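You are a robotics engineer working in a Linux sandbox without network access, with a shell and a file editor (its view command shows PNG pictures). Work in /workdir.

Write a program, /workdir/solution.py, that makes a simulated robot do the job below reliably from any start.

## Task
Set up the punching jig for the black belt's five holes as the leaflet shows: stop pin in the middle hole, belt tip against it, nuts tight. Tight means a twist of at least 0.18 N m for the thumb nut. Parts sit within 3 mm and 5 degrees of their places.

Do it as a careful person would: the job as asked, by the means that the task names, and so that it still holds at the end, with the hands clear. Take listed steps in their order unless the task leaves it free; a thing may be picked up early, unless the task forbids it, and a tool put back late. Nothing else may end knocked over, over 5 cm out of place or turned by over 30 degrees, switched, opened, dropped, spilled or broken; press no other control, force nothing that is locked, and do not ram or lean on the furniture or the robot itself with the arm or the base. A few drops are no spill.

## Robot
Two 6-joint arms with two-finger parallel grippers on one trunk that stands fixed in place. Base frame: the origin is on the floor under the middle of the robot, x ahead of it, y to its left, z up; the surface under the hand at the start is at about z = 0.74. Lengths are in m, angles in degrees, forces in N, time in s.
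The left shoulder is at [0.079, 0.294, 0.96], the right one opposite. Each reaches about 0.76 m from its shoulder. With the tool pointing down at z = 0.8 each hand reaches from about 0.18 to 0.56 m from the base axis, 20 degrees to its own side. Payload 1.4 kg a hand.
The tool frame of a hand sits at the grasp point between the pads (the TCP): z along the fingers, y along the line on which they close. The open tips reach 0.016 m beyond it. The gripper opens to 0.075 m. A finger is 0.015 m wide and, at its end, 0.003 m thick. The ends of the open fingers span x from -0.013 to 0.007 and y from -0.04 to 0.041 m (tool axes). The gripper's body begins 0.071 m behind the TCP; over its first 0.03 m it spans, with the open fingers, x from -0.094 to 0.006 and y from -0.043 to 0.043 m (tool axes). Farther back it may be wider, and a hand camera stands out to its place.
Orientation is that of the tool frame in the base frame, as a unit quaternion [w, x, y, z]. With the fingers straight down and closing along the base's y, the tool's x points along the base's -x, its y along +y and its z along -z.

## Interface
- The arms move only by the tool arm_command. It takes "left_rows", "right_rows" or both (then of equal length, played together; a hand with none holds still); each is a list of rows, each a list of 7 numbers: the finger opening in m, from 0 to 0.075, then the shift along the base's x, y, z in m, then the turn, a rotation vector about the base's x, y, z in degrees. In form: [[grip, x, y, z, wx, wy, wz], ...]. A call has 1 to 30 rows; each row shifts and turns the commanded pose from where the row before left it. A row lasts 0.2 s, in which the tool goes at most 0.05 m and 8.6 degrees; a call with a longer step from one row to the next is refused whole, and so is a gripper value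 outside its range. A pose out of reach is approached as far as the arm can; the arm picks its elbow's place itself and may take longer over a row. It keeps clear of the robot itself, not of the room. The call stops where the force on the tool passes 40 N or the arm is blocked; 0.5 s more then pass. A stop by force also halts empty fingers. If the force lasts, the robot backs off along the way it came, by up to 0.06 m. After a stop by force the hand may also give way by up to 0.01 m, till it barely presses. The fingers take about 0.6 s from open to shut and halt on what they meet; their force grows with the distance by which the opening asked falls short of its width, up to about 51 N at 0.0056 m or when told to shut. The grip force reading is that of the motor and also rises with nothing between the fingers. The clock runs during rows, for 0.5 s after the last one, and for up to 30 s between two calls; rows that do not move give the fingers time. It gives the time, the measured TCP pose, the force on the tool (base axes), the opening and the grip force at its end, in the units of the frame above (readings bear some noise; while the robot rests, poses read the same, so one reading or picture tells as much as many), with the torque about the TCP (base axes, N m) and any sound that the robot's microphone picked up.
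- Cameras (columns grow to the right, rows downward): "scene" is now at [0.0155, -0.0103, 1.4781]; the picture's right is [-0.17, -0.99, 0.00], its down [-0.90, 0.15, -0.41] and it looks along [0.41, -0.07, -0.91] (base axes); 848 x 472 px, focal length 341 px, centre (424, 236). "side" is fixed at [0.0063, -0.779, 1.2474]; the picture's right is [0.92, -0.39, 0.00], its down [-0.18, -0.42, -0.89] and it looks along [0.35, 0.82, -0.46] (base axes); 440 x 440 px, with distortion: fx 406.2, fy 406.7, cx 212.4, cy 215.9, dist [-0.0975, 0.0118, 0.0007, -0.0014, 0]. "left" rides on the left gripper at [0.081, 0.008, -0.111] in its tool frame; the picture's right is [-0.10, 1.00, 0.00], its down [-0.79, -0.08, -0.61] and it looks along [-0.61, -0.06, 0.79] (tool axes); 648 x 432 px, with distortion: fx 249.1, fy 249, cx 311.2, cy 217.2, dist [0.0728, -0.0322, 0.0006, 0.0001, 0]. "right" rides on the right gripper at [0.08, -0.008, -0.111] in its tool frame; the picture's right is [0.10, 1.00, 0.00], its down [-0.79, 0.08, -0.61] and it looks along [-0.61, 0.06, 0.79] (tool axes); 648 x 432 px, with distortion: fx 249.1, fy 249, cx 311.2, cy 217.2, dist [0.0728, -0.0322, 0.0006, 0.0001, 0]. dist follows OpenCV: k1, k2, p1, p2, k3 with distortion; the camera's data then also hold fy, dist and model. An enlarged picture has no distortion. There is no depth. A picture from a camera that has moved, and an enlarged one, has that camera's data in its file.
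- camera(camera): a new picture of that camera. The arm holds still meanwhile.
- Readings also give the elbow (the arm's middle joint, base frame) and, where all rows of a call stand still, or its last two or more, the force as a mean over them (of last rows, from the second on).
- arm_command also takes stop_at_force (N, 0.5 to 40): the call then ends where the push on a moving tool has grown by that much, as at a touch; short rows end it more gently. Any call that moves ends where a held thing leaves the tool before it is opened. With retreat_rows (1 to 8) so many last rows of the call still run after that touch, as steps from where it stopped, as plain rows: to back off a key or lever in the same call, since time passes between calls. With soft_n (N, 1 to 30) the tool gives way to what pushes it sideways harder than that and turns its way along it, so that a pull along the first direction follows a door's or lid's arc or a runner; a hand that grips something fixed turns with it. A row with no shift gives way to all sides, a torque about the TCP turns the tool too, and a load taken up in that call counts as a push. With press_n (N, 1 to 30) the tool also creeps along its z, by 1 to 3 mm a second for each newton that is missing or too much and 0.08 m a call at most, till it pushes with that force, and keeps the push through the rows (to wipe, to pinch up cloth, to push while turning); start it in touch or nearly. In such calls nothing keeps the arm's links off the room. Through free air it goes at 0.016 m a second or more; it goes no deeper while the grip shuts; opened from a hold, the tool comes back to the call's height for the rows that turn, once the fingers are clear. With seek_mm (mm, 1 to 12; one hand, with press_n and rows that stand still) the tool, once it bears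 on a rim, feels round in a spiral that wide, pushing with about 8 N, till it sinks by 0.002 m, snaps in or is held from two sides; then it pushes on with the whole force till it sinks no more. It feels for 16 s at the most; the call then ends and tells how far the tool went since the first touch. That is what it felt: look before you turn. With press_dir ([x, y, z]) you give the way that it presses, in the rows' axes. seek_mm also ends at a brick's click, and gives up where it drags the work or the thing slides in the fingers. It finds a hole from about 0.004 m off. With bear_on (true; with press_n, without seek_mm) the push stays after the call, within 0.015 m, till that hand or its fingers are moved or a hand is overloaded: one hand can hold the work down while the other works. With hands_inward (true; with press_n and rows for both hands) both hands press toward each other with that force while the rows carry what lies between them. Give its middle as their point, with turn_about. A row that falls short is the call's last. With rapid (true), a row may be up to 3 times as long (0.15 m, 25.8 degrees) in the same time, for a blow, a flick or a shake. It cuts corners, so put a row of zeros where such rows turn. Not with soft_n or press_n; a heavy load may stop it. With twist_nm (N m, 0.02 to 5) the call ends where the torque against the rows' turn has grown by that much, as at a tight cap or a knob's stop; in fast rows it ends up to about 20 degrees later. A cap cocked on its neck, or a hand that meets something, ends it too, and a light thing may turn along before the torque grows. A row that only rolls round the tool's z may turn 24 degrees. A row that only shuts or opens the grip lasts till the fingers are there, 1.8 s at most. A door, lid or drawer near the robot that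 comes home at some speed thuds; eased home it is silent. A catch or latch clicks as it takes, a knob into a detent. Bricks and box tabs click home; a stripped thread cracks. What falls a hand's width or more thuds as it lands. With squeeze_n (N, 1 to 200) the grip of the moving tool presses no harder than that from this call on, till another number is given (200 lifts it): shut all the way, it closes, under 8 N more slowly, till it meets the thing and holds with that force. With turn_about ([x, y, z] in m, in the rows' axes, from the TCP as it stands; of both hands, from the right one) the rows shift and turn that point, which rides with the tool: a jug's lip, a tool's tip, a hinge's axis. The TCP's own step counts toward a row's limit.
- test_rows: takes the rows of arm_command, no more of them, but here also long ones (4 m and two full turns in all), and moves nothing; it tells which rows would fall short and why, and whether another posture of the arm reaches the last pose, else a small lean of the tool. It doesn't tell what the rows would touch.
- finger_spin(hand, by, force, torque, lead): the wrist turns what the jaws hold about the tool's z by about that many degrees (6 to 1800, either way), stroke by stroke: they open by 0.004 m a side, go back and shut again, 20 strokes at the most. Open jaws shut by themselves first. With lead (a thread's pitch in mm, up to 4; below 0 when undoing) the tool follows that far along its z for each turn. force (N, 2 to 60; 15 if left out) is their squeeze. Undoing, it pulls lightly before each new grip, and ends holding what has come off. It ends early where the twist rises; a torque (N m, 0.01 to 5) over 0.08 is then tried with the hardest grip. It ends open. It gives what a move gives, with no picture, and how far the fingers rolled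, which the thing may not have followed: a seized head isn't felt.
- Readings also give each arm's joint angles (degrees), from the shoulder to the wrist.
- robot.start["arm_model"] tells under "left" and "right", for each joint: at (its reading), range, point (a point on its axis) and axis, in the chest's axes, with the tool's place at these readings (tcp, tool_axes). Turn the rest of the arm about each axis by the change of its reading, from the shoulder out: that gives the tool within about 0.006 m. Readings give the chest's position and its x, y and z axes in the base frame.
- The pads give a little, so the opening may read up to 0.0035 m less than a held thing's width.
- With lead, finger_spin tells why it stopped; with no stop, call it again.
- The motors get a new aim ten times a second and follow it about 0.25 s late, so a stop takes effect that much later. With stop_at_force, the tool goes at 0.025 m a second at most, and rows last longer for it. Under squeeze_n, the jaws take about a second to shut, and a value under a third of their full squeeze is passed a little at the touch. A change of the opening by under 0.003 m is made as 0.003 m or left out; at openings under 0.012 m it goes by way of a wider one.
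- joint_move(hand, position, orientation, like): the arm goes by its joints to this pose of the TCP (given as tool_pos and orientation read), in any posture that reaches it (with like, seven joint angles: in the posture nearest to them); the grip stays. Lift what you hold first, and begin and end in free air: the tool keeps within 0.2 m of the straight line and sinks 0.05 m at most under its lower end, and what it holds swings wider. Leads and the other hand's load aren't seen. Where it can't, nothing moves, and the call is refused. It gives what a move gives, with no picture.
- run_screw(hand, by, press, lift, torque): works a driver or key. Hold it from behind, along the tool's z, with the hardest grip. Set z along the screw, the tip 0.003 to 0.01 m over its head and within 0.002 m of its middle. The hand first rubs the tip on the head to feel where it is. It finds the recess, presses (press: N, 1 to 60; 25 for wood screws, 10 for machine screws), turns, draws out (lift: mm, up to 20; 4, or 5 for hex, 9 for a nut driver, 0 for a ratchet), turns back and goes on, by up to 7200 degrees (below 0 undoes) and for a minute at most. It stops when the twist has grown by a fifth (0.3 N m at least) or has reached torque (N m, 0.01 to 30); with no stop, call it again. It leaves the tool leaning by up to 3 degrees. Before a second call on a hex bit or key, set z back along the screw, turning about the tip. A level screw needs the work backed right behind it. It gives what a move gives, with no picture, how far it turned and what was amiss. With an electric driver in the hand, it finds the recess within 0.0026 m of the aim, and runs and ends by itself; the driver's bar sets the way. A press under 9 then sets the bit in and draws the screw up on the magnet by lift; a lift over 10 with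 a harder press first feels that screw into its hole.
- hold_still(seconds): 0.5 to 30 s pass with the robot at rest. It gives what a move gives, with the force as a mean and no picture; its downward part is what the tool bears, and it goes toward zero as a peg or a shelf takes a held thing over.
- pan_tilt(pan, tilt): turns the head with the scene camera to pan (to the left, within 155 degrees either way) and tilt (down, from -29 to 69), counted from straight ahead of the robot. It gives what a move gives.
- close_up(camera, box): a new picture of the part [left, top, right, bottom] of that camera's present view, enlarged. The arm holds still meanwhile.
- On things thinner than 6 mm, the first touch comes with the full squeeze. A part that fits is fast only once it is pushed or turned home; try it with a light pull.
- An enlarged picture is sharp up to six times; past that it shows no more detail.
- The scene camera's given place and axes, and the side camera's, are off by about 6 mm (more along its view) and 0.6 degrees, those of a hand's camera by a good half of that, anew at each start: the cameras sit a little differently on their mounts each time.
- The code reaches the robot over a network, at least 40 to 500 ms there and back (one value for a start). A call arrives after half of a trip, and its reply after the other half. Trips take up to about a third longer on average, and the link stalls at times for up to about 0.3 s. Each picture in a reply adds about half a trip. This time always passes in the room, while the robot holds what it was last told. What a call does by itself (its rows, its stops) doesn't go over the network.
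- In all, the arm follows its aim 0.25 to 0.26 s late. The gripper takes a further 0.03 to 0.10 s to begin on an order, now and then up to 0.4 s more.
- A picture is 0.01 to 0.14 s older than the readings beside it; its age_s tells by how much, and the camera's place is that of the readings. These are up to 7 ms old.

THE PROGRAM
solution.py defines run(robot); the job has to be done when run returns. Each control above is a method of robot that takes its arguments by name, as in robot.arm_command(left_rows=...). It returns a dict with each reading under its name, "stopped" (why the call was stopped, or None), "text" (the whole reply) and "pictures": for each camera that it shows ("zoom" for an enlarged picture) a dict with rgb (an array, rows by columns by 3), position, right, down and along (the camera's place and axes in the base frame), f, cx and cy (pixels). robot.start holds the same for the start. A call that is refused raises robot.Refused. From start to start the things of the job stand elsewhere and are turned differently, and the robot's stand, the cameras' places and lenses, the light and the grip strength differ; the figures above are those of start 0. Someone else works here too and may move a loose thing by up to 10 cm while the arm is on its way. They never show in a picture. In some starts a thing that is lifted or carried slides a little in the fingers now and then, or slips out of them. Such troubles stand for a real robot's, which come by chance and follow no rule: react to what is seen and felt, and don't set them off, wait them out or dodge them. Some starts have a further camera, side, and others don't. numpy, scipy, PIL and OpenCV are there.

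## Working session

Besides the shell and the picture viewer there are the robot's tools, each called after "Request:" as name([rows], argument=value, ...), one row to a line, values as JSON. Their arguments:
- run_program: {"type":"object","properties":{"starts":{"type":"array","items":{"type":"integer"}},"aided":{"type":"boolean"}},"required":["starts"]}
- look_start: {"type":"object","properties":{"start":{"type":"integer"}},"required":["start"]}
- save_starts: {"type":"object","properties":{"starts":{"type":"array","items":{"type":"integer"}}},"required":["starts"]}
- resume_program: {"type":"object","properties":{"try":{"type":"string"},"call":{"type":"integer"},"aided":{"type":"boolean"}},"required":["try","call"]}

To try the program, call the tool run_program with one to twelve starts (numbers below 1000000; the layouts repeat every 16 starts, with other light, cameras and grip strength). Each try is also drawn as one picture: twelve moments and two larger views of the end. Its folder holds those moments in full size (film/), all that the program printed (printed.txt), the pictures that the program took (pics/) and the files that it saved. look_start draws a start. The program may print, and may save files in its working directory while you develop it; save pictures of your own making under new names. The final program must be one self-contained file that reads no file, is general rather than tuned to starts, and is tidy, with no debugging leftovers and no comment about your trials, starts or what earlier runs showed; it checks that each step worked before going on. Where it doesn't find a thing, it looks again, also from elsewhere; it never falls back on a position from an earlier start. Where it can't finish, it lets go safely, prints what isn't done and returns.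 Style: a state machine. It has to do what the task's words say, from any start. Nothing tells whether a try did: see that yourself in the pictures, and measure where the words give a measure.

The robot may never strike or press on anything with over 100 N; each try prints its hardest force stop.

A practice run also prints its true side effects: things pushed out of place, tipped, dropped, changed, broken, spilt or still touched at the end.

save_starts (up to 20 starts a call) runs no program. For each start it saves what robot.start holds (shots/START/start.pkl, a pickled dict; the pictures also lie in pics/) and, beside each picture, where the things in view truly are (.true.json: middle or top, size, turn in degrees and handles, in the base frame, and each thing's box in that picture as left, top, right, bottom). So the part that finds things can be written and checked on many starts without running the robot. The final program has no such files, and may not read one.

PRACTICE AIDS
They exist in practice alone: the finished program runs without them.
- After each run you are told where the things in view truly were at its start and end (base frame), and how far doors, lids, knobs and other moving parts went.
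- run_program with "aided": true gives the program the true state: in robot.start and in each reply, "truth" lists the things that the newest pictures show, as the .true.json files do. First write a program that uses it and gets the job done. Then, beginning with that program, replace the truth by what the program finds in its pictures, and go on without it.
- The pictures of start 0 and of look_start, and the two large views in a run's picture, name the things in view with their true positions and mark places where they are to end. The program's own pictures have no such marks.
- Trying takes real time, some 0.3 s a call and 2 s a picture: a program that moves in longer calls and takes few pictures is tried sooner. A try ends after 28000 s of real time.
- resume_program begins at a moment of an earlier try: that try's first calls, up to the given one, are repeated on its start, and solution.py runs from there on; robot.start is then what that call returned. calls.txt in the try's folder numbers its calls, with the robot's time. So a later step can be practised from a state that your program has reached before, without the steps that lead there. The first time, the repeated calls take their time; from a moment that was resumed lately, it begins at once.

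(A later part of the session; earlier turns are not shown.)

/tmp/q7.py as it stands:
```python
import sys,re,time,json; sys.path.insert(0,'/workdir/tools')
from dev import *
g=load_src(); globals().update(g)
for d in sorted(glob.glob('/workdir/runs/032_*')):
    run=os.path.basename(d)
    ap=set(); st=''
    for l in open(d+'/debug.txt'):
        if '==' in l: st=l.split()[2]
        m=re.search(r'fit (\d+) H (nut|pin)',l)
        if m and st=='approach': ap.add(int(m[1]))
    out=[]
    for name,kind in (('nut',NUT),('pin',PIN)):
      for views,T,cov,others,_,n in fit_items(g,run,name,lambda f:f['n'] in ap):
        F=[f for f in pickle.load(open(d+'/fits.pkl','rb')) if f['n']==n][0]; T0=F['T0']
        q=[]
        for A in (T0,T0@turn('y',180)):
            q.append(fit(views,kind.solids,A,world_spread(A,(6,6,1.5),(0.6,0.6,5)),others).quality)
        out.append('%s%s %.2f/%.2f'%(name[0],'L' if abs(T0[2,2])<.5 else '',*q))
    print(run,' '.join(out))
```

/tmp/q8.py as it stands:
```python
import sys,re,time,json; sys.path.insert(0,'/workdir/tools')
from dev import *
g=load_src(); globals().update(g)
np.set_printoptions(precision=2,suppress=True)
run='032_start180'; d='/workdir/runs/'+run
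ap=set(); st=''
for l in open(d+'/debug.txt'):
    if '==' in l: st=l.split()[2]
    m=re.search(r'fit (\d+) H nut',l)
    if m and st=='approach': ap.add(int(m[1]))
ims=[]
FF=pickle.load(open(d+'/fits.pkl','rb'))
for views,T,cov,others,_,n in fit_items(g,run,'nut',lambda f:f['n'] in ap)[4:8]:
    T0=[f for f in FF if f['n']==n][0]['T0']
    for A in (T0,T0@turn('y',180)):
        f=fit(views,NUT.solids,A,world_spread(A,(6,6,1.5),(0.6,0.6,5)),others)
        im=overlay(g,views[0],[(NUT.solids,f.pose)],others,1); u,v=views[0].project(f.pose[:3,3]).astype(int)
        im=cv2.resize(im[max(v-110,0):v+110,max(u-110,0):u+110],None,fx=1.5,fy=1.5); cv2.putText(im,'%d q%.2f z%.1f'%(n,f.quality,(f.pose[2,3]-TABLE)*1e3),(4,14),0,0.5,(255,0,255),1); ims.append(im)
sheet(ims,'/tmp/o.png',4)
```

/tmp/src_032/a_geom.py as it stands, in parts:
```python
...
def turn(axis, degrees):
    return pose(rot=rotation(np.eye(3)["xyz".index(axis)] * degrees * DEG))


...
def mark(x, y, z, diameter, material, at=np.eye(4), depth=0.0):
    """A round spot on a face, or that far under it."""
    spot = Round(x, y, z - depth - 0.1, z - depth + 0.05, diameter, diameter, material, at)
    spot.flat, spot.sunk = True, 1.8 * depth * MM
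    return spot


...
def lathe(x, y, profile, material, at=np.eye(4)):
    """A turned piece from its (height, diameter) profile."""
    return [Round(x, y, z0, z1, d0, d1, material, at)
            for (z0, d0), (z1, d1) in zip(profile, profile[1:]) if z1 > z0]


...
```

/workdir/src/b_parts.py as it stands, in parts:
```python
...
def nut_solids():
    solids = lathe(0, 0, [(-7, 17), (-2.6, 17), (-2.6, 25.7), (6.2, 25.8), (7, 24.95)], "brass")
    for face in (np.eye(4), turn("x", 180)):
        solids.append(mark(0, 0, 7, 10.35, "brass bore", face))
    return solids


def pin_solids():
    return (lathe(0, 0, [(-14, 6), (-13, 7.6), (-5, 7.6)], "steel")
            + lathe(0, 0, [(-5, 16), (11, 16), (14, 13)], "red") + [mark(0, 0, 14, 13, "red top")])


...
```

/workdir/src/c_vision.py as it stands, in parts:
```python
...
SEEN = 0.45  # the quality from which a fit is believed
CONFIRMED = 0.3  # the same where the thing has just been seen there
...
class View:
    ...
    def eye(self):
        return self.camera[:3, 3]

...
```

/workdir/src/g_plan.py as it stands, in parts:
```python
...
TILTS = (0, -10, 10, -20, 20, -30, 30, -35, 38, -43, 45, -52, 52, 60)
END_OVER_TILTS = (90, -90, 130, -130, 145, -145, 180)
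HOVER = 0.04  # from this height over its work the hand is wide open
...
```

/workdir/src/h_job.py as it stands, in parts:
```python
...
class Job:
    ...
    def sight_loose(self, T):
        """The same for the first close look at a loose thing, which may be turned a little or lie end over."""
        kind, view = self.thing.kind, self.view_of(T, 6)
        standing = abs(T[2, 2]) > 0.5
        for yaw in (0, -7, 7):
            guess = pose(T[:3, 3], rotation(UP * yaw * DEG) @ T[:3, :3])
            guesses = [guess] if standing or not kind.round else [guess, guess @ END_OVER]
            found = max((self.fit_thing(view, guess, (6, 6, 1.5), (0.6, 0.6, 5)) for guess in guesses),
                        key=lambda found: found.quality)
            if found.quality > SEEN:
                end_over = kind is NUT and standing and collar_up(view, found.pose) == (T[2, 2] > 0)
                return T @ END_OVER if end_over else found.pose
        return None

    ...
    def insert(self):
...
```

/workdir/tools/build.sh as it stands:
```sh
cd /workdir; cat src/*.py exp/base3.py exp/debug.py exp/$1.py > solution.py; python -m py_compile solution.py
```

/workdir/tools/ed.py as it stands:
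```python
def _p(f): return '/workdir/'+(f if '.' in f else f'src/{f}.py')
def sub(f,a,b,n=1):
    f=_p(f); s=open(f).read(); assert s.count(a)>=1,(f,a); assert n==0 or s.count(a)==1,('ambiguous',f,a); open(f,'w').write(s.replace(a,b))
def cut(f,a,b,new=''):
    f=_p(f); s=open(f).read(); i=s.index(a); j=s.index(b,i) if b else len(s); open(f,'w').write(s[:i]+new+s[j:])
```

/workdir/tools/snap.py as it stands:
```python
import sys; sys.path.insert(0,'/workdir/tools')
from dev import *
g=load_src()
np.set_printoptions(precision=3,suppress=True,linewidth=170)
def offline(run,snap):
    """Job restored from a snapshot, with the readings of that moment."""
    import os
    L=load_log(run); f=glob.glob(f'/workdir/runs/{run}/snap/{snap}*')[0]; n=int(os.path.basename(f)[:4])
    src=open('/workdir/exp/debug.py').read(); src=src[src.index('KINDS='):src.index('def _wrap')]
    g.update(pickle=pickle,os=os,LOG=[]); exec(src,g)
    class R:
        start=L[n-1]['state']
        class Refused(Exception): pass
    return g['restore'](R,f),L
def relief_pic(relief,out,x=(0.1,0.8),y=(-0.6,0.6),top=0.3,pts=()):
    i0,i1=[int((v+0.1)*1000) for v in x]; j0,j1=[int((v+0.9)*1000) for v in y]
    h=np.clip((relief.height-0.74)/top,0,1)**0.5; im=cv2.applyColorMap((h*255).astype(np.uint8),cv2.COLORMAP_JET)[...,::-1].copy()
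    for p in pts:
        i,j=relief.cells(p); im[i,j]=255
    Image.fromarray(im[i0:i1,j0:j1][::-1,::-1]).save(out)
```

```bash
cd /workdir; awk '$1<=900' runs/033_start180/debug.txt | grep -v "step\|fit.* S \|settle" | cut -c1-170 | head -70
```

```text
570 == plan thumb nut t=1031
572    plan right tilt -30 pinch [0. 0. 3.] open 0.04 final True [ 38.  42. 116.  46.  18. -34.] [ 56.  33. 115.  30. -30.  96.]
572 == approach thumb nut t=1031
575   fit 1 H nut q0.51 235 [-0.45  3.28 -2.83 -0.04  0.01  0.  ]
575 == plan thumb nut t=1044
576    plan left tilt 145 pinch [ 0.  0. -3.] open 0.04 final False [-55.  54.  92.  38. -35.  84.] [-58.  51.  94.  -8. -23. -23.]
576 == plan thumb nut t=1044
577    plan left tilt 145 pinch [ 0.  0. -3.] open 0.04 final False [-56.  63.  73.  57. -33.  67.] [-58.  51.  94.  -8. -23. -23.]
577 == plan thumb nut t=1044
578    plan right tilt 145 pinch [ 0.  0. -3.] open 0.04 final False [ 27.  39. 129.  33.  29. -52.] [ 36.  25. 141.  21. -48. -99.]
578 == plan thumb nut t=1044
579    plan right tilt 145 pinch [ 0.  0. -3.] open 0.04 final False [ 47.  52. 100.  61.  10. -14.] [ 36.  25. 141.  21. -48. -99.]
579 == plan thumb nut t=1044
580    plan right tilt 145 pinch [ 0.  0. -3.] open 0.04 final False [ 42.  50. 105.  57.  15. -22.] [ 36.  25. 141.  21. -48. -99.]
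580 == plan thumb nut t=1044
581    plan left tilt 145 pinch [ 0.  0. -3.] open 0.033 final False [-55.  47. 108.  18. -34. 102.] [-58.  51.  94.  -8. -23. -23.]
581 == plan thumb nut t=1044
582    plan right tilt 145 pinch [ 0.  0. -3.] open 0.033 final False [ 23.  34. 139.  21.  32. -64.] [ 36.  25. 141.  21. -48. -99.]
582 == plan thumb nut t=1044
583    plan right tilt 145 pinch [ 0.  0. -3.] open 0.033 final False [53. 54. 97. 64.  4. -6.] [ 36.  25. 141.  21. -48. -99.]
583 == plan thumb nut t=1044
583    TROUBLE no way was found to take the thumb nut to its place
583 == recover thumb nut t=1044
586 == survey thumb nut t=1086
593   guesses thumb nut ['0.70@0.182,-0.109', '0.70@0.366,-0.073'] -> None
593   guesses thumb nut [] -> None
599   guesses thumb nut ['0.58@0.301,-0.637', '0.56@0.299,-0.635', '0.55@0.301,-0.638', '0.55@0.303,-0.643', '0.55@0.419,-0.554'] -> None
599 == plan thumb nut t=1095
599 == scout thumb nut t=1095
603   fit 17 H nut q0.65 194 [-1.2   1.37 -3.5  -0.2   0.01  0.01]
603   guesses thumb nut ['0.84@0.181,-0.108', '0.84@0.183,-0.110', '0.76@0.185,-0.113', '0.73@0.183,-0.110'] -> [ 0.18 -0.11  0.74]
603 == plan thumb nut t=1110
605    plan right tilt -30 pinch [0. 0. 3.] open 0.04 final True [ 38.  42. 116.  46.  18. -34.] [ 56.  33. 115.  30. -30.  96.]
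605 == approach thumb nut t=1110
608   fit 18 H nut q0.49 233 [ 0.17  2.89 -2.7  -0.02 -0.01  0.  ]
608 == plan thumb nut t=1121
609    plan left tilt 145 pinch [ 0.  0. -3.] open 0.04 final False [-55.  54.  92.  38. -35.  84.] [-58.  51.  94.  -8. -23. -23.]
609 == plan thumb nut t=1121
610    plan left tilt 145 pinch [ 0.  0. -3.] open 0.04 final False [-56.  63.  73.  56. -33.  67.] [-58.  51.  94.  -8. -23. -23.]
610 == plan thumb nut t=1121
611    plan right tilt 145 pinch [ 0.  0. -3.] open 0.04 final False [ 27.  39. 129.  33.  29. -52.] [ 36.  25. 141.  21. -48. -99.]
611 == plan thumb nut t=1121
612    plan right tilt 145 pinch [ 0.  0. -3.] open 0.04 final False [ 47.  52. 100.  61.  10. -14.] [ 36.  25. 141.  21. -48. -99.]
612 == plan thumb nut t=1121
613    plan right tilt 145 pinch [ 0.  0. -3.] open 0.04 final False [ 42.  50. 105.  57.  15. -22.] [ 36.  25. 141.  21. -48. -99.]
613 == plan thumb nut t=1121
614    plan right tilt 145 pinch [ 0.  0. -3.] open 0.033 final False [ 23.  34. 139.  21.  32. -64.] [ 36.  25. 141.  21. -48. -99.]
614 == plan thumb nut t=1121
615    plan right tilt 145 pinch [ 0.  0. -3.] open 0.033 final False [53. 54. 97. 64.  5. -6.] [ 36.  25. 141.  21. -48. -99.]
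615 == plan thumb nut t=1121
616    plan left tilt 145 pinch [ 0.  0. -3.] open 0.033 final False [-55.  47. 108.  18. -34. 102.] [-58.  51.  94.  -8. -23. -23.]
616 == plan thumb nut t=1121
616    TROUBLE no way was found to take the thumb nut to its place
616 == recover thumb nut t=1121
619 == survey thumb nut t=1194
626   guesses thumb nut ['0.70@0.181,-0.109', '0.70@0.366,-0.073'] -> None
626   guesses thumb nut [] -> None
632   guesses thumb nut ['0.58@0.299,-0.635', '0.58@0.301,-0.636', '0.56@0.301,-0.637', '0.55@0.419,-0.554', '0.55@0.406,-0.561'] -> None
632 == plan thumb nut t=1202
632 == scout thumb nut t=1202
636   fit 34 H nut q0.65 194 [-1.03  1.25 -3.33 -0.18  0.01  0.01]
636   guesses thumb nut ['0.84@0.182,-0.108', '0.84@0.183,-0.110', '0.76@0.186,-0.113', '0.74@0.183,-0.111'] -> [ 0.18 -0.11  0.74]
636 == plan thumb nut t=1218
638    plan right tilt -30 pinch [0. 0. 3.] open 0.04 final True [ 38.  42. 116.  46.  18. -34.] [ 56.  33. 115.  30. -30.  96.]
638 == approach thumb nut t=1218
641   fit 35 H nut q0.55 235 [-0.22  2.86 -3.03 -0.05 -0.01  0.  ]
641 == plan thumb nut t=1230
642    plan left tilt 145 pinch [ 0.  0. -3.] open 0.04 final False [-55.  54.  92.  38. -35.  84.] [-58.  51.  94.  -8. -23. -23.]
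642 == plan thumb nut t=1230
643    plan left tilt 145 pinch [ 0.  0. -3.] open 0.04 final False [-56.  63.  73.  57. -33.  67.] [-58.  51.  94.  -8. -23. -23.]
```

```bash
cd /workdir && awk '$1>=660 && $1<=900' runs/033_start180/debug.txt | grep -v "step\|fit.* S \|settle\|== plan\|tilt 145.* -58. \|tilt 145.* 141. " | cut -c1-170 | head -64
```

```text
665   guesses thumb nut ['0.58@0.299,-0.635', '0.58@0.301,-0.636', '0.56@0.301,-0.637', '0.55@0.299,-0.635', '0.55@0.299,-0.638'] -> None
665 == scout thumb nut t=1305
669   fit 52 H nut q0.67 195 [-0.67  1.55 -2.93 -0.19  0.03  0.01]
669   guesses thumb nut ['0.84@0.182,-0.109', '0.83@0.183,-0.110', '0.74@0.186,-0.114', '0.74@0.183,-0.111'] -> [ 0.18 -0.11  0.74]
671    plan right tilt -30 pinch [0. 0. 3.] open 0.04 final True [ 38.  42. 116.  46.  18. -34.] [ 56.  33. 115.  30. -30.  96.]
671 == approach thumb nut t=1321
674   fit 53 H nut q0.50 235 [-1.21  2.94 -2.76 -0.03 -0.01  0.  ]
675    plan left tilt 145 pinch [ 0.  0. -3.] open 0.04 final False [-55.  54.  91.  38. -35.  84.] [-58.  51.  94.  -8. -23. -23.]
676    plan left tilt 145 pinch [ 0.  0. -3.] open 0.04 final False [-56.  63.  73.  57. -33.  67.] [-58.  51.  94.  -8. -23. -23.]
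680 == approach thumb nut t=1334
684   fit 54 H nut q0.60 144 [-0.95  3.54 -1.47  0.19  0.23 -0.  ]
688   fit 55 H nut q0.44 111 [-0.04  0.32  0.44  0.03  0.01  0.  ]
688 == grasp thumb nut t=1382
694   lower -> 0.6 off [-0.76 -0.16  0.58]
697   fit 56 H nut q0.43 98 [-0.98 -0.11  0.35 -0.01 -0.    0.  ]
697    grip 0.0245 58.3 None Tz -0.02
697 == carry thumb nut t=1394
700 == insert thumb nut t=1403
712   lower -> 1.0 off [ 1.92 -0.54  1.49]
712 == release thumb nut t=1418
715 == survey thumb nut t=1423
722    plan right tilt 60 pinch [0. 0. 3.] open 0.04 final True [-11.  42. 115.  44.  22. -45.] [ 52.  22. 146. -35. -43. -32.]
722 == approach thumb nut t=1431
725   fit 59 H nut q0.80 81 [-3.84  0.12 -2.24 -0.33 -0.19 -0.48]
725   fit 60 H nut q0.49 81 [-3.78 -0.01 -1.35 -0.33 -0.19 -0.5 ]
731   fit 61 H nut q0.76 101 [ 0.38  0.56 -0.12 -0.18 -0.1   0.05]
735 == grasp thumb nut t=1456
742   lower -> -0.9 off [ 0.88  0.02 -0.91]
745   fit 62 H nut q0.58 90 [ 0.03 -0.07  0.62 -0.47 -0.27 -0.03]
745    grip 0.0243 58.0 None Tz -0.01
745 == carry thumb nut t=1468
747 == align thumb nut t=1475
749   fit 63 H jig q0.47 1002 [-0.31  0.63 -0.12  0.26 -0.01 -0.12]
749   fit 64 H nut q0.58 114 [ 5.78  0.07  0.36  0.06 -0.63  0.01]
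752   fit 65 H jig q0.44 888 [-0.11  0.26  0.23  0.01 -0.01 -0.07]
752   fit 66 H nut q0.67 116 [ 0.12 -0.21 -0.01 -0.01  0.13 -0.02]
752 == insert thumb nut t=1478
760   lower -> -0.3 off [2.66 0.26 1.03]
760 == start_thread thumb nut t=1490
768 == release thumb nut t=1501
771 == check thumb nut t=1506
772   fit 67 H jig q0.73 769 [-0.02  2.14  1.45  0.28 -0.08 -0.01]
773   fit 68 H nut q0.66 209 [-0.45 -0.33  0.28  0.06  0.29 -0.  ]
773    sits [0.83 0.59 7.5  0.   0.   0.  ]
773 == reach_nut thumb nut t=1506
775   fit 69 H jig q0.80 904 [ 0.58 -1.01  0.05 -0.24 -0.03 -0.03]
782   lower -> 0.4 off [-0.32 -0.28  0.36]
782    ring right 26 [ 43.  32. 103.  45.  -0.  95.] [ 32.  39.  92.  50.  -0. -44.] tilt 0
782 == stroke thumb nut t=1534
784    grip 0.0248 57.4 None Tz 0.04
784 == regrip thumb nut t=1541
787 == stroke thumb nut t=1550
789    grip 0.0248 58.5 None Tz 0.03
789 == regrip thumb nut t=1558
792 == stroke thumb nut t=1566
794    grip 0.0248 58.3 None Tz -0.03
794 == regrip thumb nut t=1574
796 == stroke thumb nut t=1582
798    grip 0.0248 57.7 None Tz 0.03
798 == regrip thumb nut t=1590
801   fit 70 H nut q0.72 267 [-0.87  1.19  0.68 -0.13  0.09 -0.  ]
801 == stroke thumb nut t=1597
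803    grip 0.0248 58.5 None Tz 0.02
803 == regrip thumb nut t=1605
```

```bash
cd /workdir && cat > /tmp/e.py <<'EOF'
import sys; sys.path.insert(0,'/workdir/tools')
from ed import *
sub('g_plan','END_OVER_TILTS = (90, -90, 130, -130, 145, -145, 180)','END_OVER_TILTS = (90, -90) + tuple(180 + tilt for tilt in TILTS)')
sub('b_parts','''    solids = lathe(0, 0, [(-7, 17), (-2.6, 17), (-2.6, 25.7), (6.2, 25.8), (7, 24.95)], "brass")
    for face in (np.eye(4), turn("x", 180)):
        solids.append(mark(0, 0, 7, 10.35, "brass bore", face))
    return solids
''','''    solids = lathe(0, 0, [(-7, 17), (-6.5, 18), (-2.6, 18), (-2.6, 25.7), (6.2, 25.8), (7, 24.95)], "brass")
    solids[0].material = "brass bore"
    return solids + [mark(0, 0, 7, 10.35, "brass bore"), mark(0, 0, 7, 17, "brass", turn("x", 180)),
                     mark(0, 0, 7.05, 10.35, "brass bore", turn("x", 180))]
''')
EOF
python /tmp/e.py; python /tmp/q8.py; python /tmp/q7.py | cut -c1-70
```

```text
032_start160 n 0.76/0.32 n 0.74/0.31 n 0.74/0.37 n 0.76/0.37 p 0.71/0.
032_start161 n 0.63/0.39 n 0.67/0.34 n 0.80/0.36 n 0.78/0.33 pL 0.87/0
032_start163 n 0.75/0.33 n 0.71/0.35 n 0.78/0.41 n 0.81/0.45 p 0.86/0.
032_start164 n 0.81/0.40 n 0.73/0.40 n 0.75/0.15 n 0.63/0.22 p 0.86/0.
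032_start166 n 0.76/0.38 n 0.78/0.37 n 0.81/0.37 n 0.78/0.38 p 0.87/0.
032_start167 n 0.74/0.42 n 0.80/0.37 n 0.79/0.39 n 0.81/0.35 pL 0.52/0
032_start168 n 0.74/0.43 n 0.02/0.04 n 0.76/0.43 n 0.79/0.39 n 0.76/0.
032_start170 n 0.82/0.35 n 0.72/0.31 n 0.68/0.24 n 0.59/0.13 p 0.82/0.
032_start171 n 0.74/0.38 n 0.77/0.29 n 0.81/0.37 n 0.79/0.32 pL 0.43/0
032_start173 n 0.77/0.43 n 0.72/0.39 n 0.78/0.41 n 0.77/0.40 p 0.77/0.
032_start175 n 0.73/0.43 n 0.77/0.38 n 0.80/0.35 n 0.74/0.33 p 0.82/0.
032_start180 n 0.79/0.36 n 0.69/0.34 n 0.68/0.15 n 0.58/0.22 n 0.59/0.
```

View /tmp/o.png

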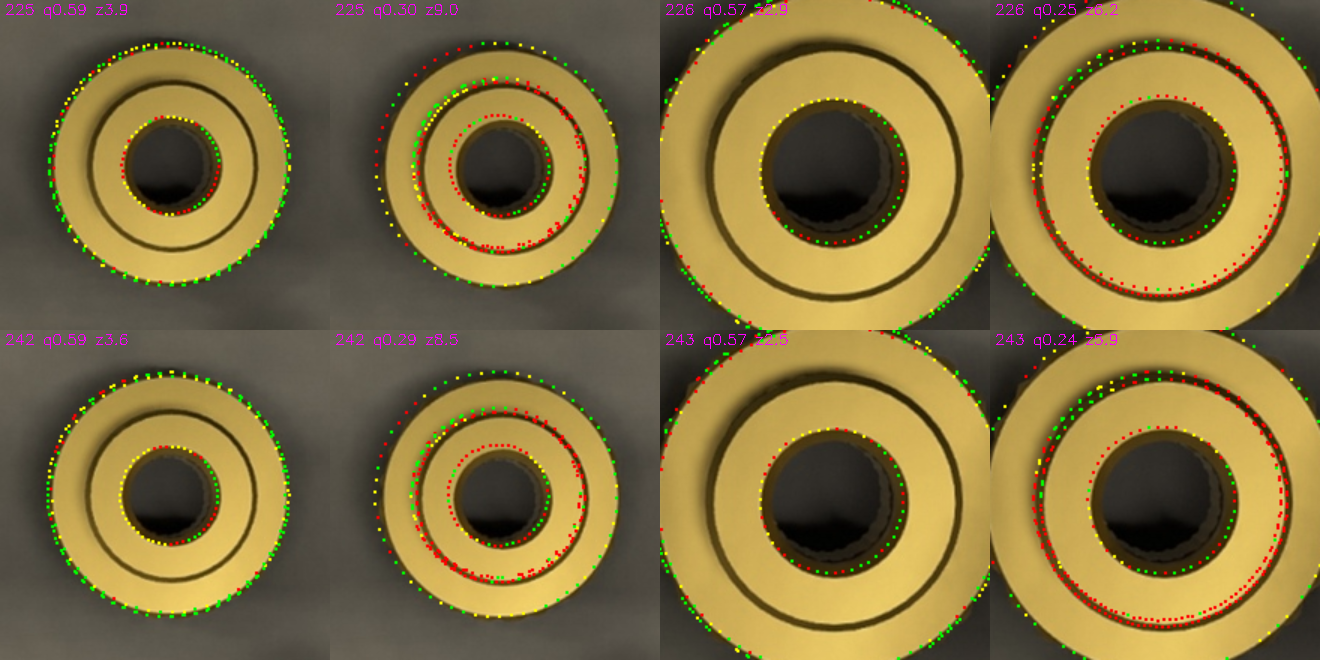

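```bash
cd /workdir && cat > /tmp/e.py <<'EOF'
import sys; sys.path.insert(0,'/workdir/tools')
from ed import *
cut('b_parts','    solids = lathe(0, 0, [(-7, 17), (-6.5, 18)','def pin_solids','''    solids = lathe(0, 0, [(-7, 17.5), (-2.6, 17.5), (-2.6, 25.7), (6.2, 25.8), (7, 24.95)], "brass")
    return solids + [mark(0, 0, 7, 10.35, "brass bore", face) for face in (np.eye(4), turn("x", 180))]


''')
sub('h_job','''            if found.quality > SEEN:
                end_over''','''            if found.quality > (SEEN if T[2, 2] > -0.5 else CONFIRMED):
                end_over''')
EOF
python /tmp/e.py; python /tmp/q9.py 032_start180; sh tools/build.sh drop
```

```text
032_start180 [ 0.396 -0.012  0.74 ]
    thumb nut [ 0.38  -0.333  0.747] | r t145 p(0.0,-3.0) ->(0.31,-0.25,zz-0.12) 20s | r t60 p(0.0,3.0) ->(0.43,0.05,zz1.00) 4s
    thumb nut [ 0.3   -0.03   0.747] | l t-135 p(0.0,-3.0) ->(0.31,0.10,zz-0.12) 21s | l t60 p(0.0,3.0) ->(0.43,0.05,zz1.00) 4s
    stop pin [ 0.3   -0.03   0.754] | r t145 p(0.0,-6.0) ->(0.31,-0.20,zz-0.12) 15s | l t-43 p(2.5,4.0) ->(0.39,0.10,zz1.00) 5s
```

Request:
run_program(starts=[192,193,194,195,197,198,200,201])

```text
start 192: the program ran to its end; ended at 2204 s after 1214 calls; force stops 0; side effects: none; picture: runs/034_start192/film.png
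truly, at the start (base frame, m): punching pad middle [0.464, 0.278, 0.745], turned 129.0 degrees; stop pin middle [0.425, -0.262, 0.754], turned 14.0 degrees; pointed belt blank middle [0.243, -0.081, 0.77], turned -108.0 degrees; punch guide middle [0.267, 0.252, 0.754], turned -64.0 degrees; drive punch middle [0.47, -0.233, 0.782], turned -90.0 degrees; drive punch middle [0.47, -0.269, 0.782], turned -90.0 degrees; drive punch middle [0.47, -0.305, 0.782], turned -90.0 degrees; drive punch middle [0.47, -0.341, 0.782], turned -90.0 degrees; drive punch middle [0.47, -0.377, 0.782], turned -90.0 degrees; striking bar middle [0.493, 0.168, 0.749], turned 179.0 degrees; thumb nut middle [0.329, -0.185, 0.747], turned -115.0 degrees; thumb nut middle [0.264, -0.359, 0.747], turned -118.0 degrees; brass buckle prong middle [0.282, -0.554, 0.751], turned to -0.0 degrees (shut 0.0, open 75.0); brass buckle middle [0.287, -0.598, 0.744], turned -84.0 degrees; belt keeper middle [0.405, -0.57, 0.747], turned -75.0 degrees; leather washer middle [0.285, 0.433, 0.745], turned -90.0 degrees
truly, at the end (base frame, m): punching pad middle [0.396, -0.02, 0.755], turned 90.0 degrees; stop pin middle [0.395, 0.094, 0.765], turned -15.0 degrees; pointed belt blank middle [0.395, -0.04, 0.79], turned -90.0 degrees; punch guide middle [0.395, -0.02, 0.778], turned -90.0 degrees; drive punch middle [0.395, 0.025, 0.799], turned 120.0 degrees; drive punch middle [0.395, 0.002, 0.799], turned 101.0 degrees; drive punch middle [0.545, 0.039, 0.745], turned -173.0 degrees; drive punch middle [0.47, -0.341, 0.782], turned -90.0 degrees; drive punch middle [0.47, -0.377, 0.782], turned -90.0 degrees; striking bar middle [0.493, 0.168, 0.749], turned 179.0 degrees; thumb nut middle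 [0.364, -0.08, 0.799], turned 136.0 degrees; thumb nut middle [0.426, 0.04, 0.799], turned -132.0 degrees; leather washer middle [0.285, 0.561, 0.745], turned -90.0 degrees; brass buckle prong middle [0.282, -0.554, 0.751], turned to -0.0 degrees (shut 0.0, open 75.0); leather washer middle [0.285, 0.497, 0.745], turned -90.0 degrees; leather washer middle [0.285, 0.625, 0.745], turned -90.0 degrees
truly, parts that move: brass buckle prong turns from 0 (shut) to 75 (open) degrees: -0 at the start, -0 to -0 on the way, -0 at the end
approach: the thumb nut is not where it was
carry: the right arm was stopped: practice drop
grasp: the right arm was stopped: practice drop
grasp: the right arm was stopped: practice drop
carry: the right arm was stopped: practice drop
plan: no way was found to take the punch to its place
plan: no way was found to take the punch to its place
plan: no way was found to take the punch to its place
plan: no way was found to take the punch to its place
plan: no way was found to take the punch to its place
plan: no way was found to take the punch to its place
plan: no way was found to take the punch to its place
scout: the punch is not to be seen
plan: no way was found to take the punch to its place
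plan: no way was found to take the punch to its place
plan: no way was found to take the punch to its place
not done: placing the punch
not done: placing the punch
not done: placing the punch
not done: placing the striking bar

start 193: the program ran to its end; ended at 1952 s after 1196 calls; force stops 0; side effects: none; picture: runs/034_start193/film.png
truly, at the start (base frame, m): punching pad middle [0.584, 0.36, 0.745], turned 162.0 degrees; stop pin middle [0.381, -0.285, 0.748], turned 100.0 degrees; pointed belt blank middle [0.312, -0.048, 0.77], turned -71.0 degrees; punch guide middle [0.291, 0.204, 0.754], turned 70.0 degrees; drive punch middle [0.52, -0.233, 0.782], turned -90.0 degrees; drive punch middle [0.52, -0.269, 0.782], turned -90.0 degrees; drive punch middle [0.52, -0.305, 0.782], turned -90.0 degrees; drive punch middle [0.52, -0.341, 0.782], turned -90.0 degrees; drive punch middle [0.52, -0.377, 0.782], turned -90.0 degrees; striking bar middle [0.508, 0.242, 0.749], turned 180.0 degrees; thumb nut middle [0.348, -0.248, 0.747], turned 101.0 degrees; thumb nut middle [0.284, -0.227, 0.747], turned -111.0 degrees; brass buckle prong middle [0.332, -0.554, 0.751], turned to -0.0 degrees (shut 0.0, open 75.0); brass buckle middle [0.337, -0.598, 0.744], turned -84.0 degrees; leather washer middle [0.335, 0.433, 0.745], turned -90.0 degrees; leather washer middle [0.41, 0.433, 0.745], turned -90.0 degrees
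truly, at the end (base frame, m): punching pad middle [0.445, -0.02, 0.755], turned 90.0 degrees; stop pin middle [0.445, 0.094, 0.765], turned -101.0 degrees; pointed belt blank middle [0.445, -0.04, 0.79], turned -90.0 degrees; punch guide middle [0.445, -0.019, 0.778], turned -90.0 degrees; drive punch middle [0.445, 0.025, 0.799], turned 105.0 degrees; drive punch middle [0.445, 0.003, 0.799], turned 76.0 degrees; drive punch middle [0.445, -0.02, 0.799], turned 32.0 degrees; drive punch middle [0.445, -0.042, 0.799], turned 105.0 degrees; drive punch middle [0.445, -0.063, 0.799], turned -60.0 degrees; striking bar middle [0.445, -0.019, 0.837], turned 90.0 degrees; thumb nut middle [0.414, -0.08, 0.799], turned 33.0 degrees; thumb nut middle [0.476, 0.04, 0.799], turned 156.0 degrees; brass buckle prong middle [0.332, -0.554, 0.751], turned to -0.0 degrees (shut 0.0, open 75.0); leather washer middle [0.335, 0.561, 0.745], turned -90.0 degrees; brass buckle middle [0.337, -0.598, 0.744], turned -84.0 degrees; leather washer middle [0.335, 0.497, 0.745], turned -90.0 degrees
truly, parts that move: brass buckle prong turns from 0 (shut) to 75 (open) degrees: -0 at the start, -0 to -0 on the way, -0 at the end
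carry: the left arm was stopped: practice drop
carry: the left arm was stopped: practice drop
carry: the right arm was stopped: practice drop
approach: the punch is not where it was
carry: the right arm was stopped: practice drop
grasp: the right arm was stopped: practice drop
carry: the left arm was stopped: practice drop

start 194: the program ran to its end; ended at 1855 s after 1125 calls; force stops 0; side effects: none; picture: runs/034_start194/film.png
truly, at the start (base frame, m): punching pad middle [0.386, 0.077, 0.745], turned -88.0 degrees; stop pin middle [0.412, -0.364, 0.754], turned 172.0 degrees; pointed belt blank middle [0.29, -0.119, 0.77], turned -85.0 degrees; punch guide middle [0.256, 0.145, 0.754], turned 60.0 degrees; drive punch middle [0.47, -0.383, 0.782], turned -90.0 degrees; drive punch middle [0.47, -0.419, 0.782], turned -90.0 degrees; drive punch middle [0.47, -0.455, 0.782], turned -90.0 degrees; drive punch middle [0.47, -0.491, 0.782], turned -90.0 degrees; drive punch middle [0.47, -0.527, 0.782], turned -90.0 degrees; striking bar middle [0.49, 0.159, 0.749], turned -110.0 degrees; thumb nut middle [0.296, -0.332, 0.747], turned 166.0 degrees; thumb nut middle [0.315, -0.435, 0.747], turned 65.0 degrees; leather washer middle [0.285, 0.283, 0.745], turned -90.0 degrees; leather washer middle [0.36, 0.283, 0.745], turned -90.0 degrees; punching leaflet middle [0.604, -0.187, 0.873], turned -89.0 degrees; brass pommel middle [0.435, 0.283, 0.749], turned -90.0 degrees
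truly, at the end (base frame, m): punching pad middle [0.395, -0.17, 0.755], turned -90.0 degrees; stop pin middle [0.395, -0.056, 0.765], turned 59.0 degrees; pointed belt blank middle [0.395, -0.19, 0.79], turned -90.0 degrees; punch guide middle [0.394, -0.171, 0.778], turned -90.0 degrees; drive punch middle [0.395, -0.126, 0.799], turned -67.0 degrees; drive punch middle [0.395, -0.149, 0.799], turned -60.0 degrees; drive punch middle [0.395, -0.17, 0.799], turned -76.0 degrees; drive punch middle [0.394, -0.193, 0.799], turned 105.0 degrees; drive punch middle [0.394, -0.215, 0.799], turned -45.0 degrees; striking bar middle [0.394, -0.17, 0.837], turned -90.0 degrees; thumb nut middle [0.364, -0.23, 0.799], turned 6.0 degrees; thumb nut middle [0.426, -0.11, 0.799], turned -23.0 degrees; leather washer middle [0.285, 0.475, 0.745], turned -90.0 degrees; leather washer middle [0.285, 0.411, 0.745], turned -90.0 degrees; maul bolt middle [0.375, 0.6, 0.803], turned -90.0 degrees; brass buckle prong middle [0.282, -0.704, 0.751], turned to -0.0 degrees (shut 0.0, open 75.0)
truly, parts that move: brass buckle prong turns from 0 (shut) to 75 (open) degrees: -0 at the start, -0 to -0 on the way, -0 at the end
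carry: the right arm was stopped: practice drop
grasp: the right arm was stopped: practice drop
carry: the left arm was stopped: practice drop
grasp: the right arm was stopped: practice drop
grasp: the right arm was stopped: practice drop

start 195: the program ran to its end; ended at 2744 s after 1671 calls; force stops 0; side effects: none; picture: runs/034_start195/film.png
truly, at the start (base frame, m): punching pad middle [0.473, 0.151, 0.745], turned 93.0 degrees; stop pin middle [0.542, -0.257, 0.754], turned 89.0 degrees; pointed belt blank middle [0.297, -0.201, 0.77], turned -89.0 degrees; punch guide middle [0.3, 0.127, 0.754], turned -125.0 degrees; drive punch middle [0.52, -0.333, 0.782], turned -90.0 degrees; drive punch middle [0.52, -0.369, 0.782], turned -90.0 degrees; drive punch middle [0.52, -0.405, 0.782], turned -90.0 degrees; drive punch middle [0.52, -0.441, 0.782], turned -90.0 degrees; drive punch middle [0.52, -0.477, 0.782], turned -90.0 degrees; striking bar middle [0.56, 0.059, 0.749], turned 61.0 degrees; thumb nut middle [0.354, -0.192, 0.747], turned 102.0 degrees; thumb nut middle [0.34, -0.411, 0.747], turned 119.0 degrees; brass buckle prong middle [0.332, -0.654, 0.751], turned to -0.0 degrees (shut 0.0, open 75.0); brass buckle middle [0.337, -0.698, 0.744], turned -84.0 degrees; leather washer middle [0.335, 0.333, 0.745], turned -90.0 degrees; belt keeper middle [0.455, -0.67, 0.747], turned -75.0 degrees
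truly, at the end (base frame, m): punching pad middle [0.445, -0.121, 0.755], turned 90.0 degrees; stop pin middle [0.445, -0.006, 0.765], turned -45.0 degrees; pointed belt blank middle [0.445, -0.14, 0.79], turned -90.0 degrees; punch guide middle [0.339, 0.058, 0.771], turned -113.0 degrees; drive punch middle [0.52, -0.333, 0.782], turned -90.0 degrees; drive punch middle [0.52, -0.369, 0.782], turned -90.0 degrees; drive punch middle [0.52, -0.405, 0.782], turned -90.0 degrees; drive punch middle [0.52, -0.441, 0.782], turned -90.0 degrees; drive punch middle [0.52, -0.477, 0.782], turned -90.0 degrees; striking bar middle [0.56, 0.059, 0.749], turned 61.0 degrees; thumb nut middle [0.354, -0.192, 0.747], turned 102.0 degrees; thumb nut middle [0.34, -0.411, 0.747], turned 119.0 degrees; leather washer middle [0.335, 0.525, 0.745], turned -90.0 degrees; leather washer middle [0.335, 0.461, 0.745], turned -90.0 degrees; brass buckle prong middle [0.332, -0.654, 0.751], turned to -0.0 degrees (shut 0.0, open 75.0); brass buckle middle [0.337, -0.698, 0.744], turned -84.0 degrees
truly, parts that move: brass buckle prong turns from 0 (shut) to 75 (open) degrees: -0 at the start, -0 to -0 on the way, -0 at the end
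carry: the left arm was stopped: practice drop
carry: the right arm was stopped: practice drop
scout: the guide is not to be seen
scout: the guide is not to be seen
scout: the guide is not to be seen
scout: the guide is not to be seen
scout: the guide is not to be seen
scout: the guide is not to be seen
scout: the guide is not to be seen
scout: the guide is not to be seen
scout: the guide is not to be seen
scout: the guide is not to be seen
scout: the guide is not to be seen
not done: placing the guide
not done: placing the thumb nut
not done: placing the thumb nut
not done: placing the punch
not done: placing the punch
not done: placing the punch
not done: placing the punch
not done: placing the punch
not done: placing the striking bar

start 197: the program ran to its end; ended at 728 s after 483 calls; force stops 0; side effects: none; picture: runs/034_start197/film.png
truly, at the start (base frame, m): punching pad middle [0.55, 0.32, 0.745], turned -20.0 degrees; stop pin middle [0.484, -0.214, 0.754], turned -52.0 degrees; pointed belt blank middle [0.242, -0.071, 0.77], turned -85.0 degrees; punch guide middle [0.33, 0.174, 0.754], turned 5.0 degrees; drive punch middle [0.47, -0.283, 0.782], turned -90.0 degrees; drive punch middle [0.47, -0.319, 0.782], turned -90.0 degrees; drive punch middle [0.47, -0.355, 0.782], turned -90.0 degrees; drive punch middle [0.47, -0.391, 0.782], turned -90.0 degrees; drive punch middle [0.47, -0.427, 0.782], turned -90.0 degrees; striking bar middle [0.481, 0.199, 0.749], turned 27.0 degrees; thumb nut middle [0.286, -0.261, 0.747], turned -145.0 degrees; thumb nut middle [0.403, -0.362, 0.747], turned -6.0 degrees; leather washer middle [0.285, 0.383, 0.745], turned -90.0 degrees; leather washer middle [0.36, 0.383, 0.745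], turned -90.0 degrees; punching leaflet middle [0.632, -0.098, 0.873], turned -96.0 degrees; brass pommel middle [0.435, 0.383, 0.749], turned -90.0 degrees
truly, at the end (base frame, m): punching pad middle [0.395, -0.071, 0.755], turned -90.0 degrees; stop pin middle [0.477, -0.205, 0.748], turned -13.0 degrees; pointed belt blank middle [0.242, -0.071, 0.77], turned -85.0 degrees; punch guide middle [0.33, 0.174, 0.754], turned 5.0 degrees; drive punch middle [0.47, -0.283, 0.782], turned -90.0 degrees; drive punch middle [0.47, -0.319, 0.782], turned -90.0 degrees; drive punch middle [0.47, -0.355, 0.782], turned -90.0 degrees; drive punch middle [0.47, -0.391, 0.782], turned -90.0 degrees; drive punch middle [0.47, -0.427, 0.782], turned -90.0 degrees; striking bar middle [0.481, 0.199, 0.749], turned 27.0 degrees; thumb nut middle [0.286, -0.261, 0.747], turned -145.0 degrees; thumb nut middle [0.403, -0.362, 0.747], turned -6.0 degrees; brass buckle prong middle [0.282, -0.604, 0.751], turned to -0.0 degrees (shut 0.0, open 75.0); leather washer middle [0.285, 0.575, 0.745], turned -90.0 degrees; leather washer middle [0.285, 0.511, 0.745], turned -90.0 degrees; brass buckle middle [0.287, -0.648, 0.744], turned -84.0 degrees
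truly, parts that move: brass buckle prong turns from 0 (shut) to 75 (open) degrees: -0 at the start, -0 to -0 on the way, -0 at the end
carry: the left arm was stopped: practice drop
carry: the right arm was stopped: practice drop
plan: no way was found to take the stop pin to its place
plan: no way was found to take the stop pin to its place
plan: no way was found to take the stop pin to its place
plan: no way was found to take the stop pin to its place
plan: no way was found to take the stop pin to its place
approach: the stop pin is not where it was
plan: no way was found to take the stop pin to its place
plan: no way was found to take the stop pin to its place
scout: the stop pin is not to be seen
plan: no way was found to take the stop pin to its place
plan: no way was found to take the stop pin to its place
not done: placing the stop pin
not done: placing the belt
not done: placing the guide
not done: placing the thumb nut
not done: placing the thumb nut
not done: placing the punch
not done: placing the punch
not done: placing the punch
not done: placing the punch
not done: placing the punch
not done: placing the striking bar

start 198: the program ran to its end; ended at 1940 s after 1108 calls; force stops 0; side effects: none; picture: runs/034_start198/film.png
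truly, at the start (base frame, m): punching pad middle [0.529, 0.256, 0.745], turned 159.0 degrees; stop pin middle [0.539, -0.197, 0.754], turned 135.0 degrees; pointed belt blank middle [0.252, -0.105, 0.77], turned 91.0 degrees; punch guide middle [0.297, 0.203, 0.754], turned 122.0 degrees; drive punch middle [0.47, -0.283, 0.782], turned -90.0 degrees; drive punch middle [0.47, -0.319, 0.782], turned -90.0 degrees; drive punch middle [0.47, -0.355, 0.782], turned -90.0 degrees; drive punch middle [0.47, -0.391, 0.782], turned -90.0 degrees; drive punch middle [0.47, -0.427, 0.782], turned -90.0 degrees; striking bar middle [0.455, 0.143, 0.749], turned 135.0 degrees; thumb nut middle [0.27, -0.314, 0.747], turned 129.0 degrees; thumb nut middle [0.362, -0.445, 0.747], turned -104.0 degrees; brass buckle prong middle [0.282, -0.604, 0.751], turned to -0.0 degrees (shut 0.0, open 75.0); leather washer middle [0.36, 0.383, 0.745], turned -90.0 degrees; leather washer middle [0.285, 0.383, 0.745], turned -90.0 degrees; brass buckle middle [0.287, -0.648, 0.744], turned -84.0 degrees
truly, at the end (base frame, m): punching pad middle [0.395, -0.07, 0.755], turned 90.0 degrees; stop pin middle [0.395, 0.044, 0.765], turned -11.0 degrees; pointed belt blank middle [0.395, -0.093, 0.79], turned -90.0 degrees; punch guide middle [0.395, -0.07, 0.778], turned 90.0 degrees; drive punch middle [0.394, -0.026, 0.799], turned 121.0 degrees; drive punch middle [0.395, -0.048, 0.799], turned 120.0 degrees; drive punch middle [0.395, -0.07, 0.799], turned -142.0 degrees; drive punch middle [0.452, -0.169, 0.745], turned -178.0 degrees; drive punch middle [0.47, -0.427, 0.782], turned -90.0 degrees; striking bar middle [0.455, 0.143, 0.749], turned 135.0 degrees; thumb nut middle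 [0.426, -0.01, 0.799], turned 28.0 degrees; thumb nut middle [0.364, -0.13, 0.799], turned 143.0 degrees; brass buckle prong middle [0.282, -0.604, 0.751], turned to -0.0 degrees (shut 0.0, open 75.0); leather washer middle [0.285, 0.575, 0.745], turned -90.0 degrees; leather washer middle [0.285, 0.511, 0.745], turned -90.0 degrees; brass buckle middle [0.287, -0.648, 0.744], turned -84.0 degrees
truly, parts that move: brass buckle prong turns from 0 (shut) to 75 (open) degrees: -0 at the start, -0 to -0 on the way, -0 at the end
carry: the right arm was stopped: practice drop
carry: the left arm was stopped: practice drop
carry: the right arm was stopped: practice drop
carry: the right arm was stopped: practice drop
plan: no way was found to take the punch to its place
plan: no way was found to take the punch to its place
plan: no way was found to take the punch to its place
plan: no way was found to take the punch to its place
plan: no way was found to take the punch to its place
plan: no way was found to take the punch to its place
plan: no way was found to take the punch to its place
plan: no way was found to take the punch to its place
plan: no way was found to take the punch to its place
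plan: no way was found to take the punch to its place
plan: no way was found to take the punch to its place
not done: placing the punch
not done: placing the punch
not done: placing the striking bar

start 200: the program ran to its end; ended at 2411 s after 1117 calls; force stops 0; side effects: none; picture: runs/034_start200/film.png
truly, at the start (base frame, m): punching pad middle [0.56, 0.069, 0.745], turned -90.0 degrees; stop pin middle [0.418, -0.22, 0.754], turned 76.0 degrees; pointed belt blank middle [0.269, -0.053, 0.77], turned -112.0 degrees; punch guide middle [0.388, 0.225, 0.754], turned -91.0 degrees; drive punch middle [0.52, -0.233, 0.782], turned -90.0 degrees; drive punch middle [0.52, -0.269, 0.782], turned -90.0 degrees; drive punch middle [0.52, -0.305, 0.782], turned -90.0 degrees; drive punch middle [0.52, -0.341, 0.782], turned -90.0 degrees; drive punch middle [0.52, -0.377, 0.782], turned -90.0 degrees; striking bar middle [0.576, 0.319, 0.749], turned 56.0 degrees; thumb nut middle [0.393, -0.339, 0.747], turned -40.0 degrees; thumb nut middle [0.323, -0.283, 0.747], turned -72.0 degrees; brass buckle prong middle [0.332, -0.554, 0.751], turned to -0.0 degrees (shut 0.0, open 75.0); brass buckle middle [0.337, -0.598, 0.744], turned -84.0 degrees; belt keeper middle [0.455, -0.57, 0.747], turned -75.0 degrees; leather washer middle [0.335, 0.433, 0.745], turned -90.0 degrees
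truly, at the end (base frame, m): punching pad middle [0.446, -0.02, 0.755], turned -90.0 degrees; stop pin middle [0.148, 0.099, 0.054], turned -115.0 degrees; pointed belt blank middle [0.269, -0.053, 0.77], turned -112.0 degrees; punch guide middle [0.388, 0.225, 0.754], turned -91.0 degrees; drive punch middle [0.52, -0.233, 0.782], turned -90.0 degrees; drive punch middle [0.52, -0.269, 0.782], turned -90.0 degrees; drive punch middle [0.52, -0.305, 0.782], turned -90.0 degrees; drive punch middle [0.52, -0.341, 0.782], turned -90.0 degrees; drive punch middle [0.52, -0.377, 0.782], turned -90.0 degrees; striking bar middle [0.576, 0.319, 0.749], turned 56.0 degrees; thumb nut middle [0.393, -0.339, 0.747], turned -40.0 degrees; thumb nut middle [0.323, -0.283, 0.747], turned -72.0 degrees; brass buckle prong middle [0.332, -0.554, 0.751], turned to -0.0 degrees (shut 0.0, open 75.0); leather washer middle [0.335, 0.561, 0.745], turned -90.0 degrees; leather washer middle [0.335, 0.497, 0.745], turned -90.0 degrees; brass buckle middle [0.337, -0.598, 0.744], turned -84.0 degrees
truly, parts that move: brass buckle prong turns from 0 (shut) to 75 (open) degrees: -0 at the start, -0 to -0 on the way, -0 at the end
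carry: the right arm was stopped: practice drop
scout: the stop pin is not to be seen
scout: the stop pin is not to be seen
scout: the stop pin is not to be seen
scout: the stop pin is not to be seen
scout: the stop pin is not to be seen
scout: the stop pin is not to be seen
scout: the stop pin is not to be seen
scout: the stop pin is not to be seen
scout: the stop pin is not to be seen
scout: the stop pin is not to be seen
scout: the stop pin is not to be seen
not done: placing the stop pin
not done: placing the belt
not done: placing the guide
not done: placing the thumb nut
not done: placing the thumb nut
not done: placing the punch
not done: placing the punch
not done: placing the punch
not done: placing the punch
not done: placing the punch
not done: placing the striking bar

start 201: the program ran to its end; ended at 626 s after 360 calls; force stops 0; side effects: none; picture: runs/034_start201/film.png
truly, at the start (base frame, m): punching pad middle [0.45, 0.155, 0.745], turned -3.0 degrees; stop pin middle [0.279, -0.113, 0.754], turned 78.0 degrees; pointed belt blank middle [0.318, 0.041, 0.77], turned -81.0 degrees; punch guide middle [0.376, 0.304, 0.754], turned -100.0 degrees; drive punch middle [0.52, -0.233, 0.782], turned -90.0 degrees; drive punch middle [0.52, -0.269, 0.782], turned -90.0 degrees; drive punch middle [0.52, -0.305, 0.782], turned -90.0 degrees; drive punch middle [0.52, -0.341, 0.782], turned -90.0 degrees; drive punch middle [0.52, -0.377, 0.782], turned -90.0 degrees; striking bar middle [0.534, 0.256, 0.749], turned 61.0 degrees; thumb nut middle [0.312, -0.228, 0.747], turned -155.0 degrees; thumb nut middle [0.451, -0.333, 0.747], turned 5.0 degrees; leather washer middle [0.335, 0.433, 0.745], turned -90.0 degrees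; leather washer middle [0.41, 0.433, 0.745], turned -90.0 degrees; brass pommel middle [0.485, 0.433, 0.749], turned -90.0 degrees; leather washer middle [0.335, 0.497, 0.745], turned -90.0 degrees
truly, at the end (base frame, m): punching pad middle [0.446, -0.02, 0.755], turned -90.0 degrees; stop pin middle [0.328, -0.013, 0.751], turned 90.0 degrees; pointed belt blank middle [0.318, 0.041, 0.77], turned -81.0 degrees; punch guide middle [0.376, 0.304, 0.754], turned -100.0 degrees; drive punch middle [0.52, -0.233, 0.782], turned -90.0 degrees; drive punch middle [0.52, -0.269, 0.782], turned -90.0 degrees; drive punch middle [0.52, -0.305, 0.782], turned -90.0 degrees; drive punch middle [0.52, -0.341, 0.782], turned -90.0 degrees; drive punch middle [0.52, -0.377, 0.782], turned -90.0 degrees; striking bar middle [0.534, 0.256, 0.749], turned 61.0 degrees; thumb nut middle [0.312, -0.228, 0.747], turned -155.0 degrees; thumb nut middle [0.451, -0.333, 0.747], turned 5.0 degrees; brass buckle prong middle [0.332, -0.554, 0.751], turned to -0.0 degrees (shut 0.0, open 75.0); leather washer middle [0.335, 0.561, 0.745], turned -90.0 degrees; brass buckle middle [0.337, -0.598, 0.744], turned -84.0 degrees; leather washer middle [0.335, 0.497, 0.745], turned -90.0 degrees
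truly, parts that move: brass buckle prong turns from 0 (shut) to 75 (open) degrees: -0 at the start, -0 to -0 on the way, -0 at the end
carry: the left arm was stopped: practice drop
plan: no way was found to take the stop pin to its place
plan: no way was found to take the stop pin to its place
plan: no way was found to take the stop pin to its place
plan: no way was found to take the stop pin to its place
plan: no way was found to take the stop pin to its place
approach: the stop pin is not where it was
approach: the stop pin is not where it was
scout: the stop pin is not to be seen
approach: the stop pin is not where it was
approach: the stop pin is not where it was
plan: no way was found to take the stop pin to its place
not done: placing the stop pin
not done: placing the belt
not done: placing the guide
not done: placing the thumb nut
not done: placing the thumb nut
not done: placing the punch
not done: placing the punch
not done: placing the punch
not done: placing the punch
not done: placing the punch
not done: placing the striking bar
```

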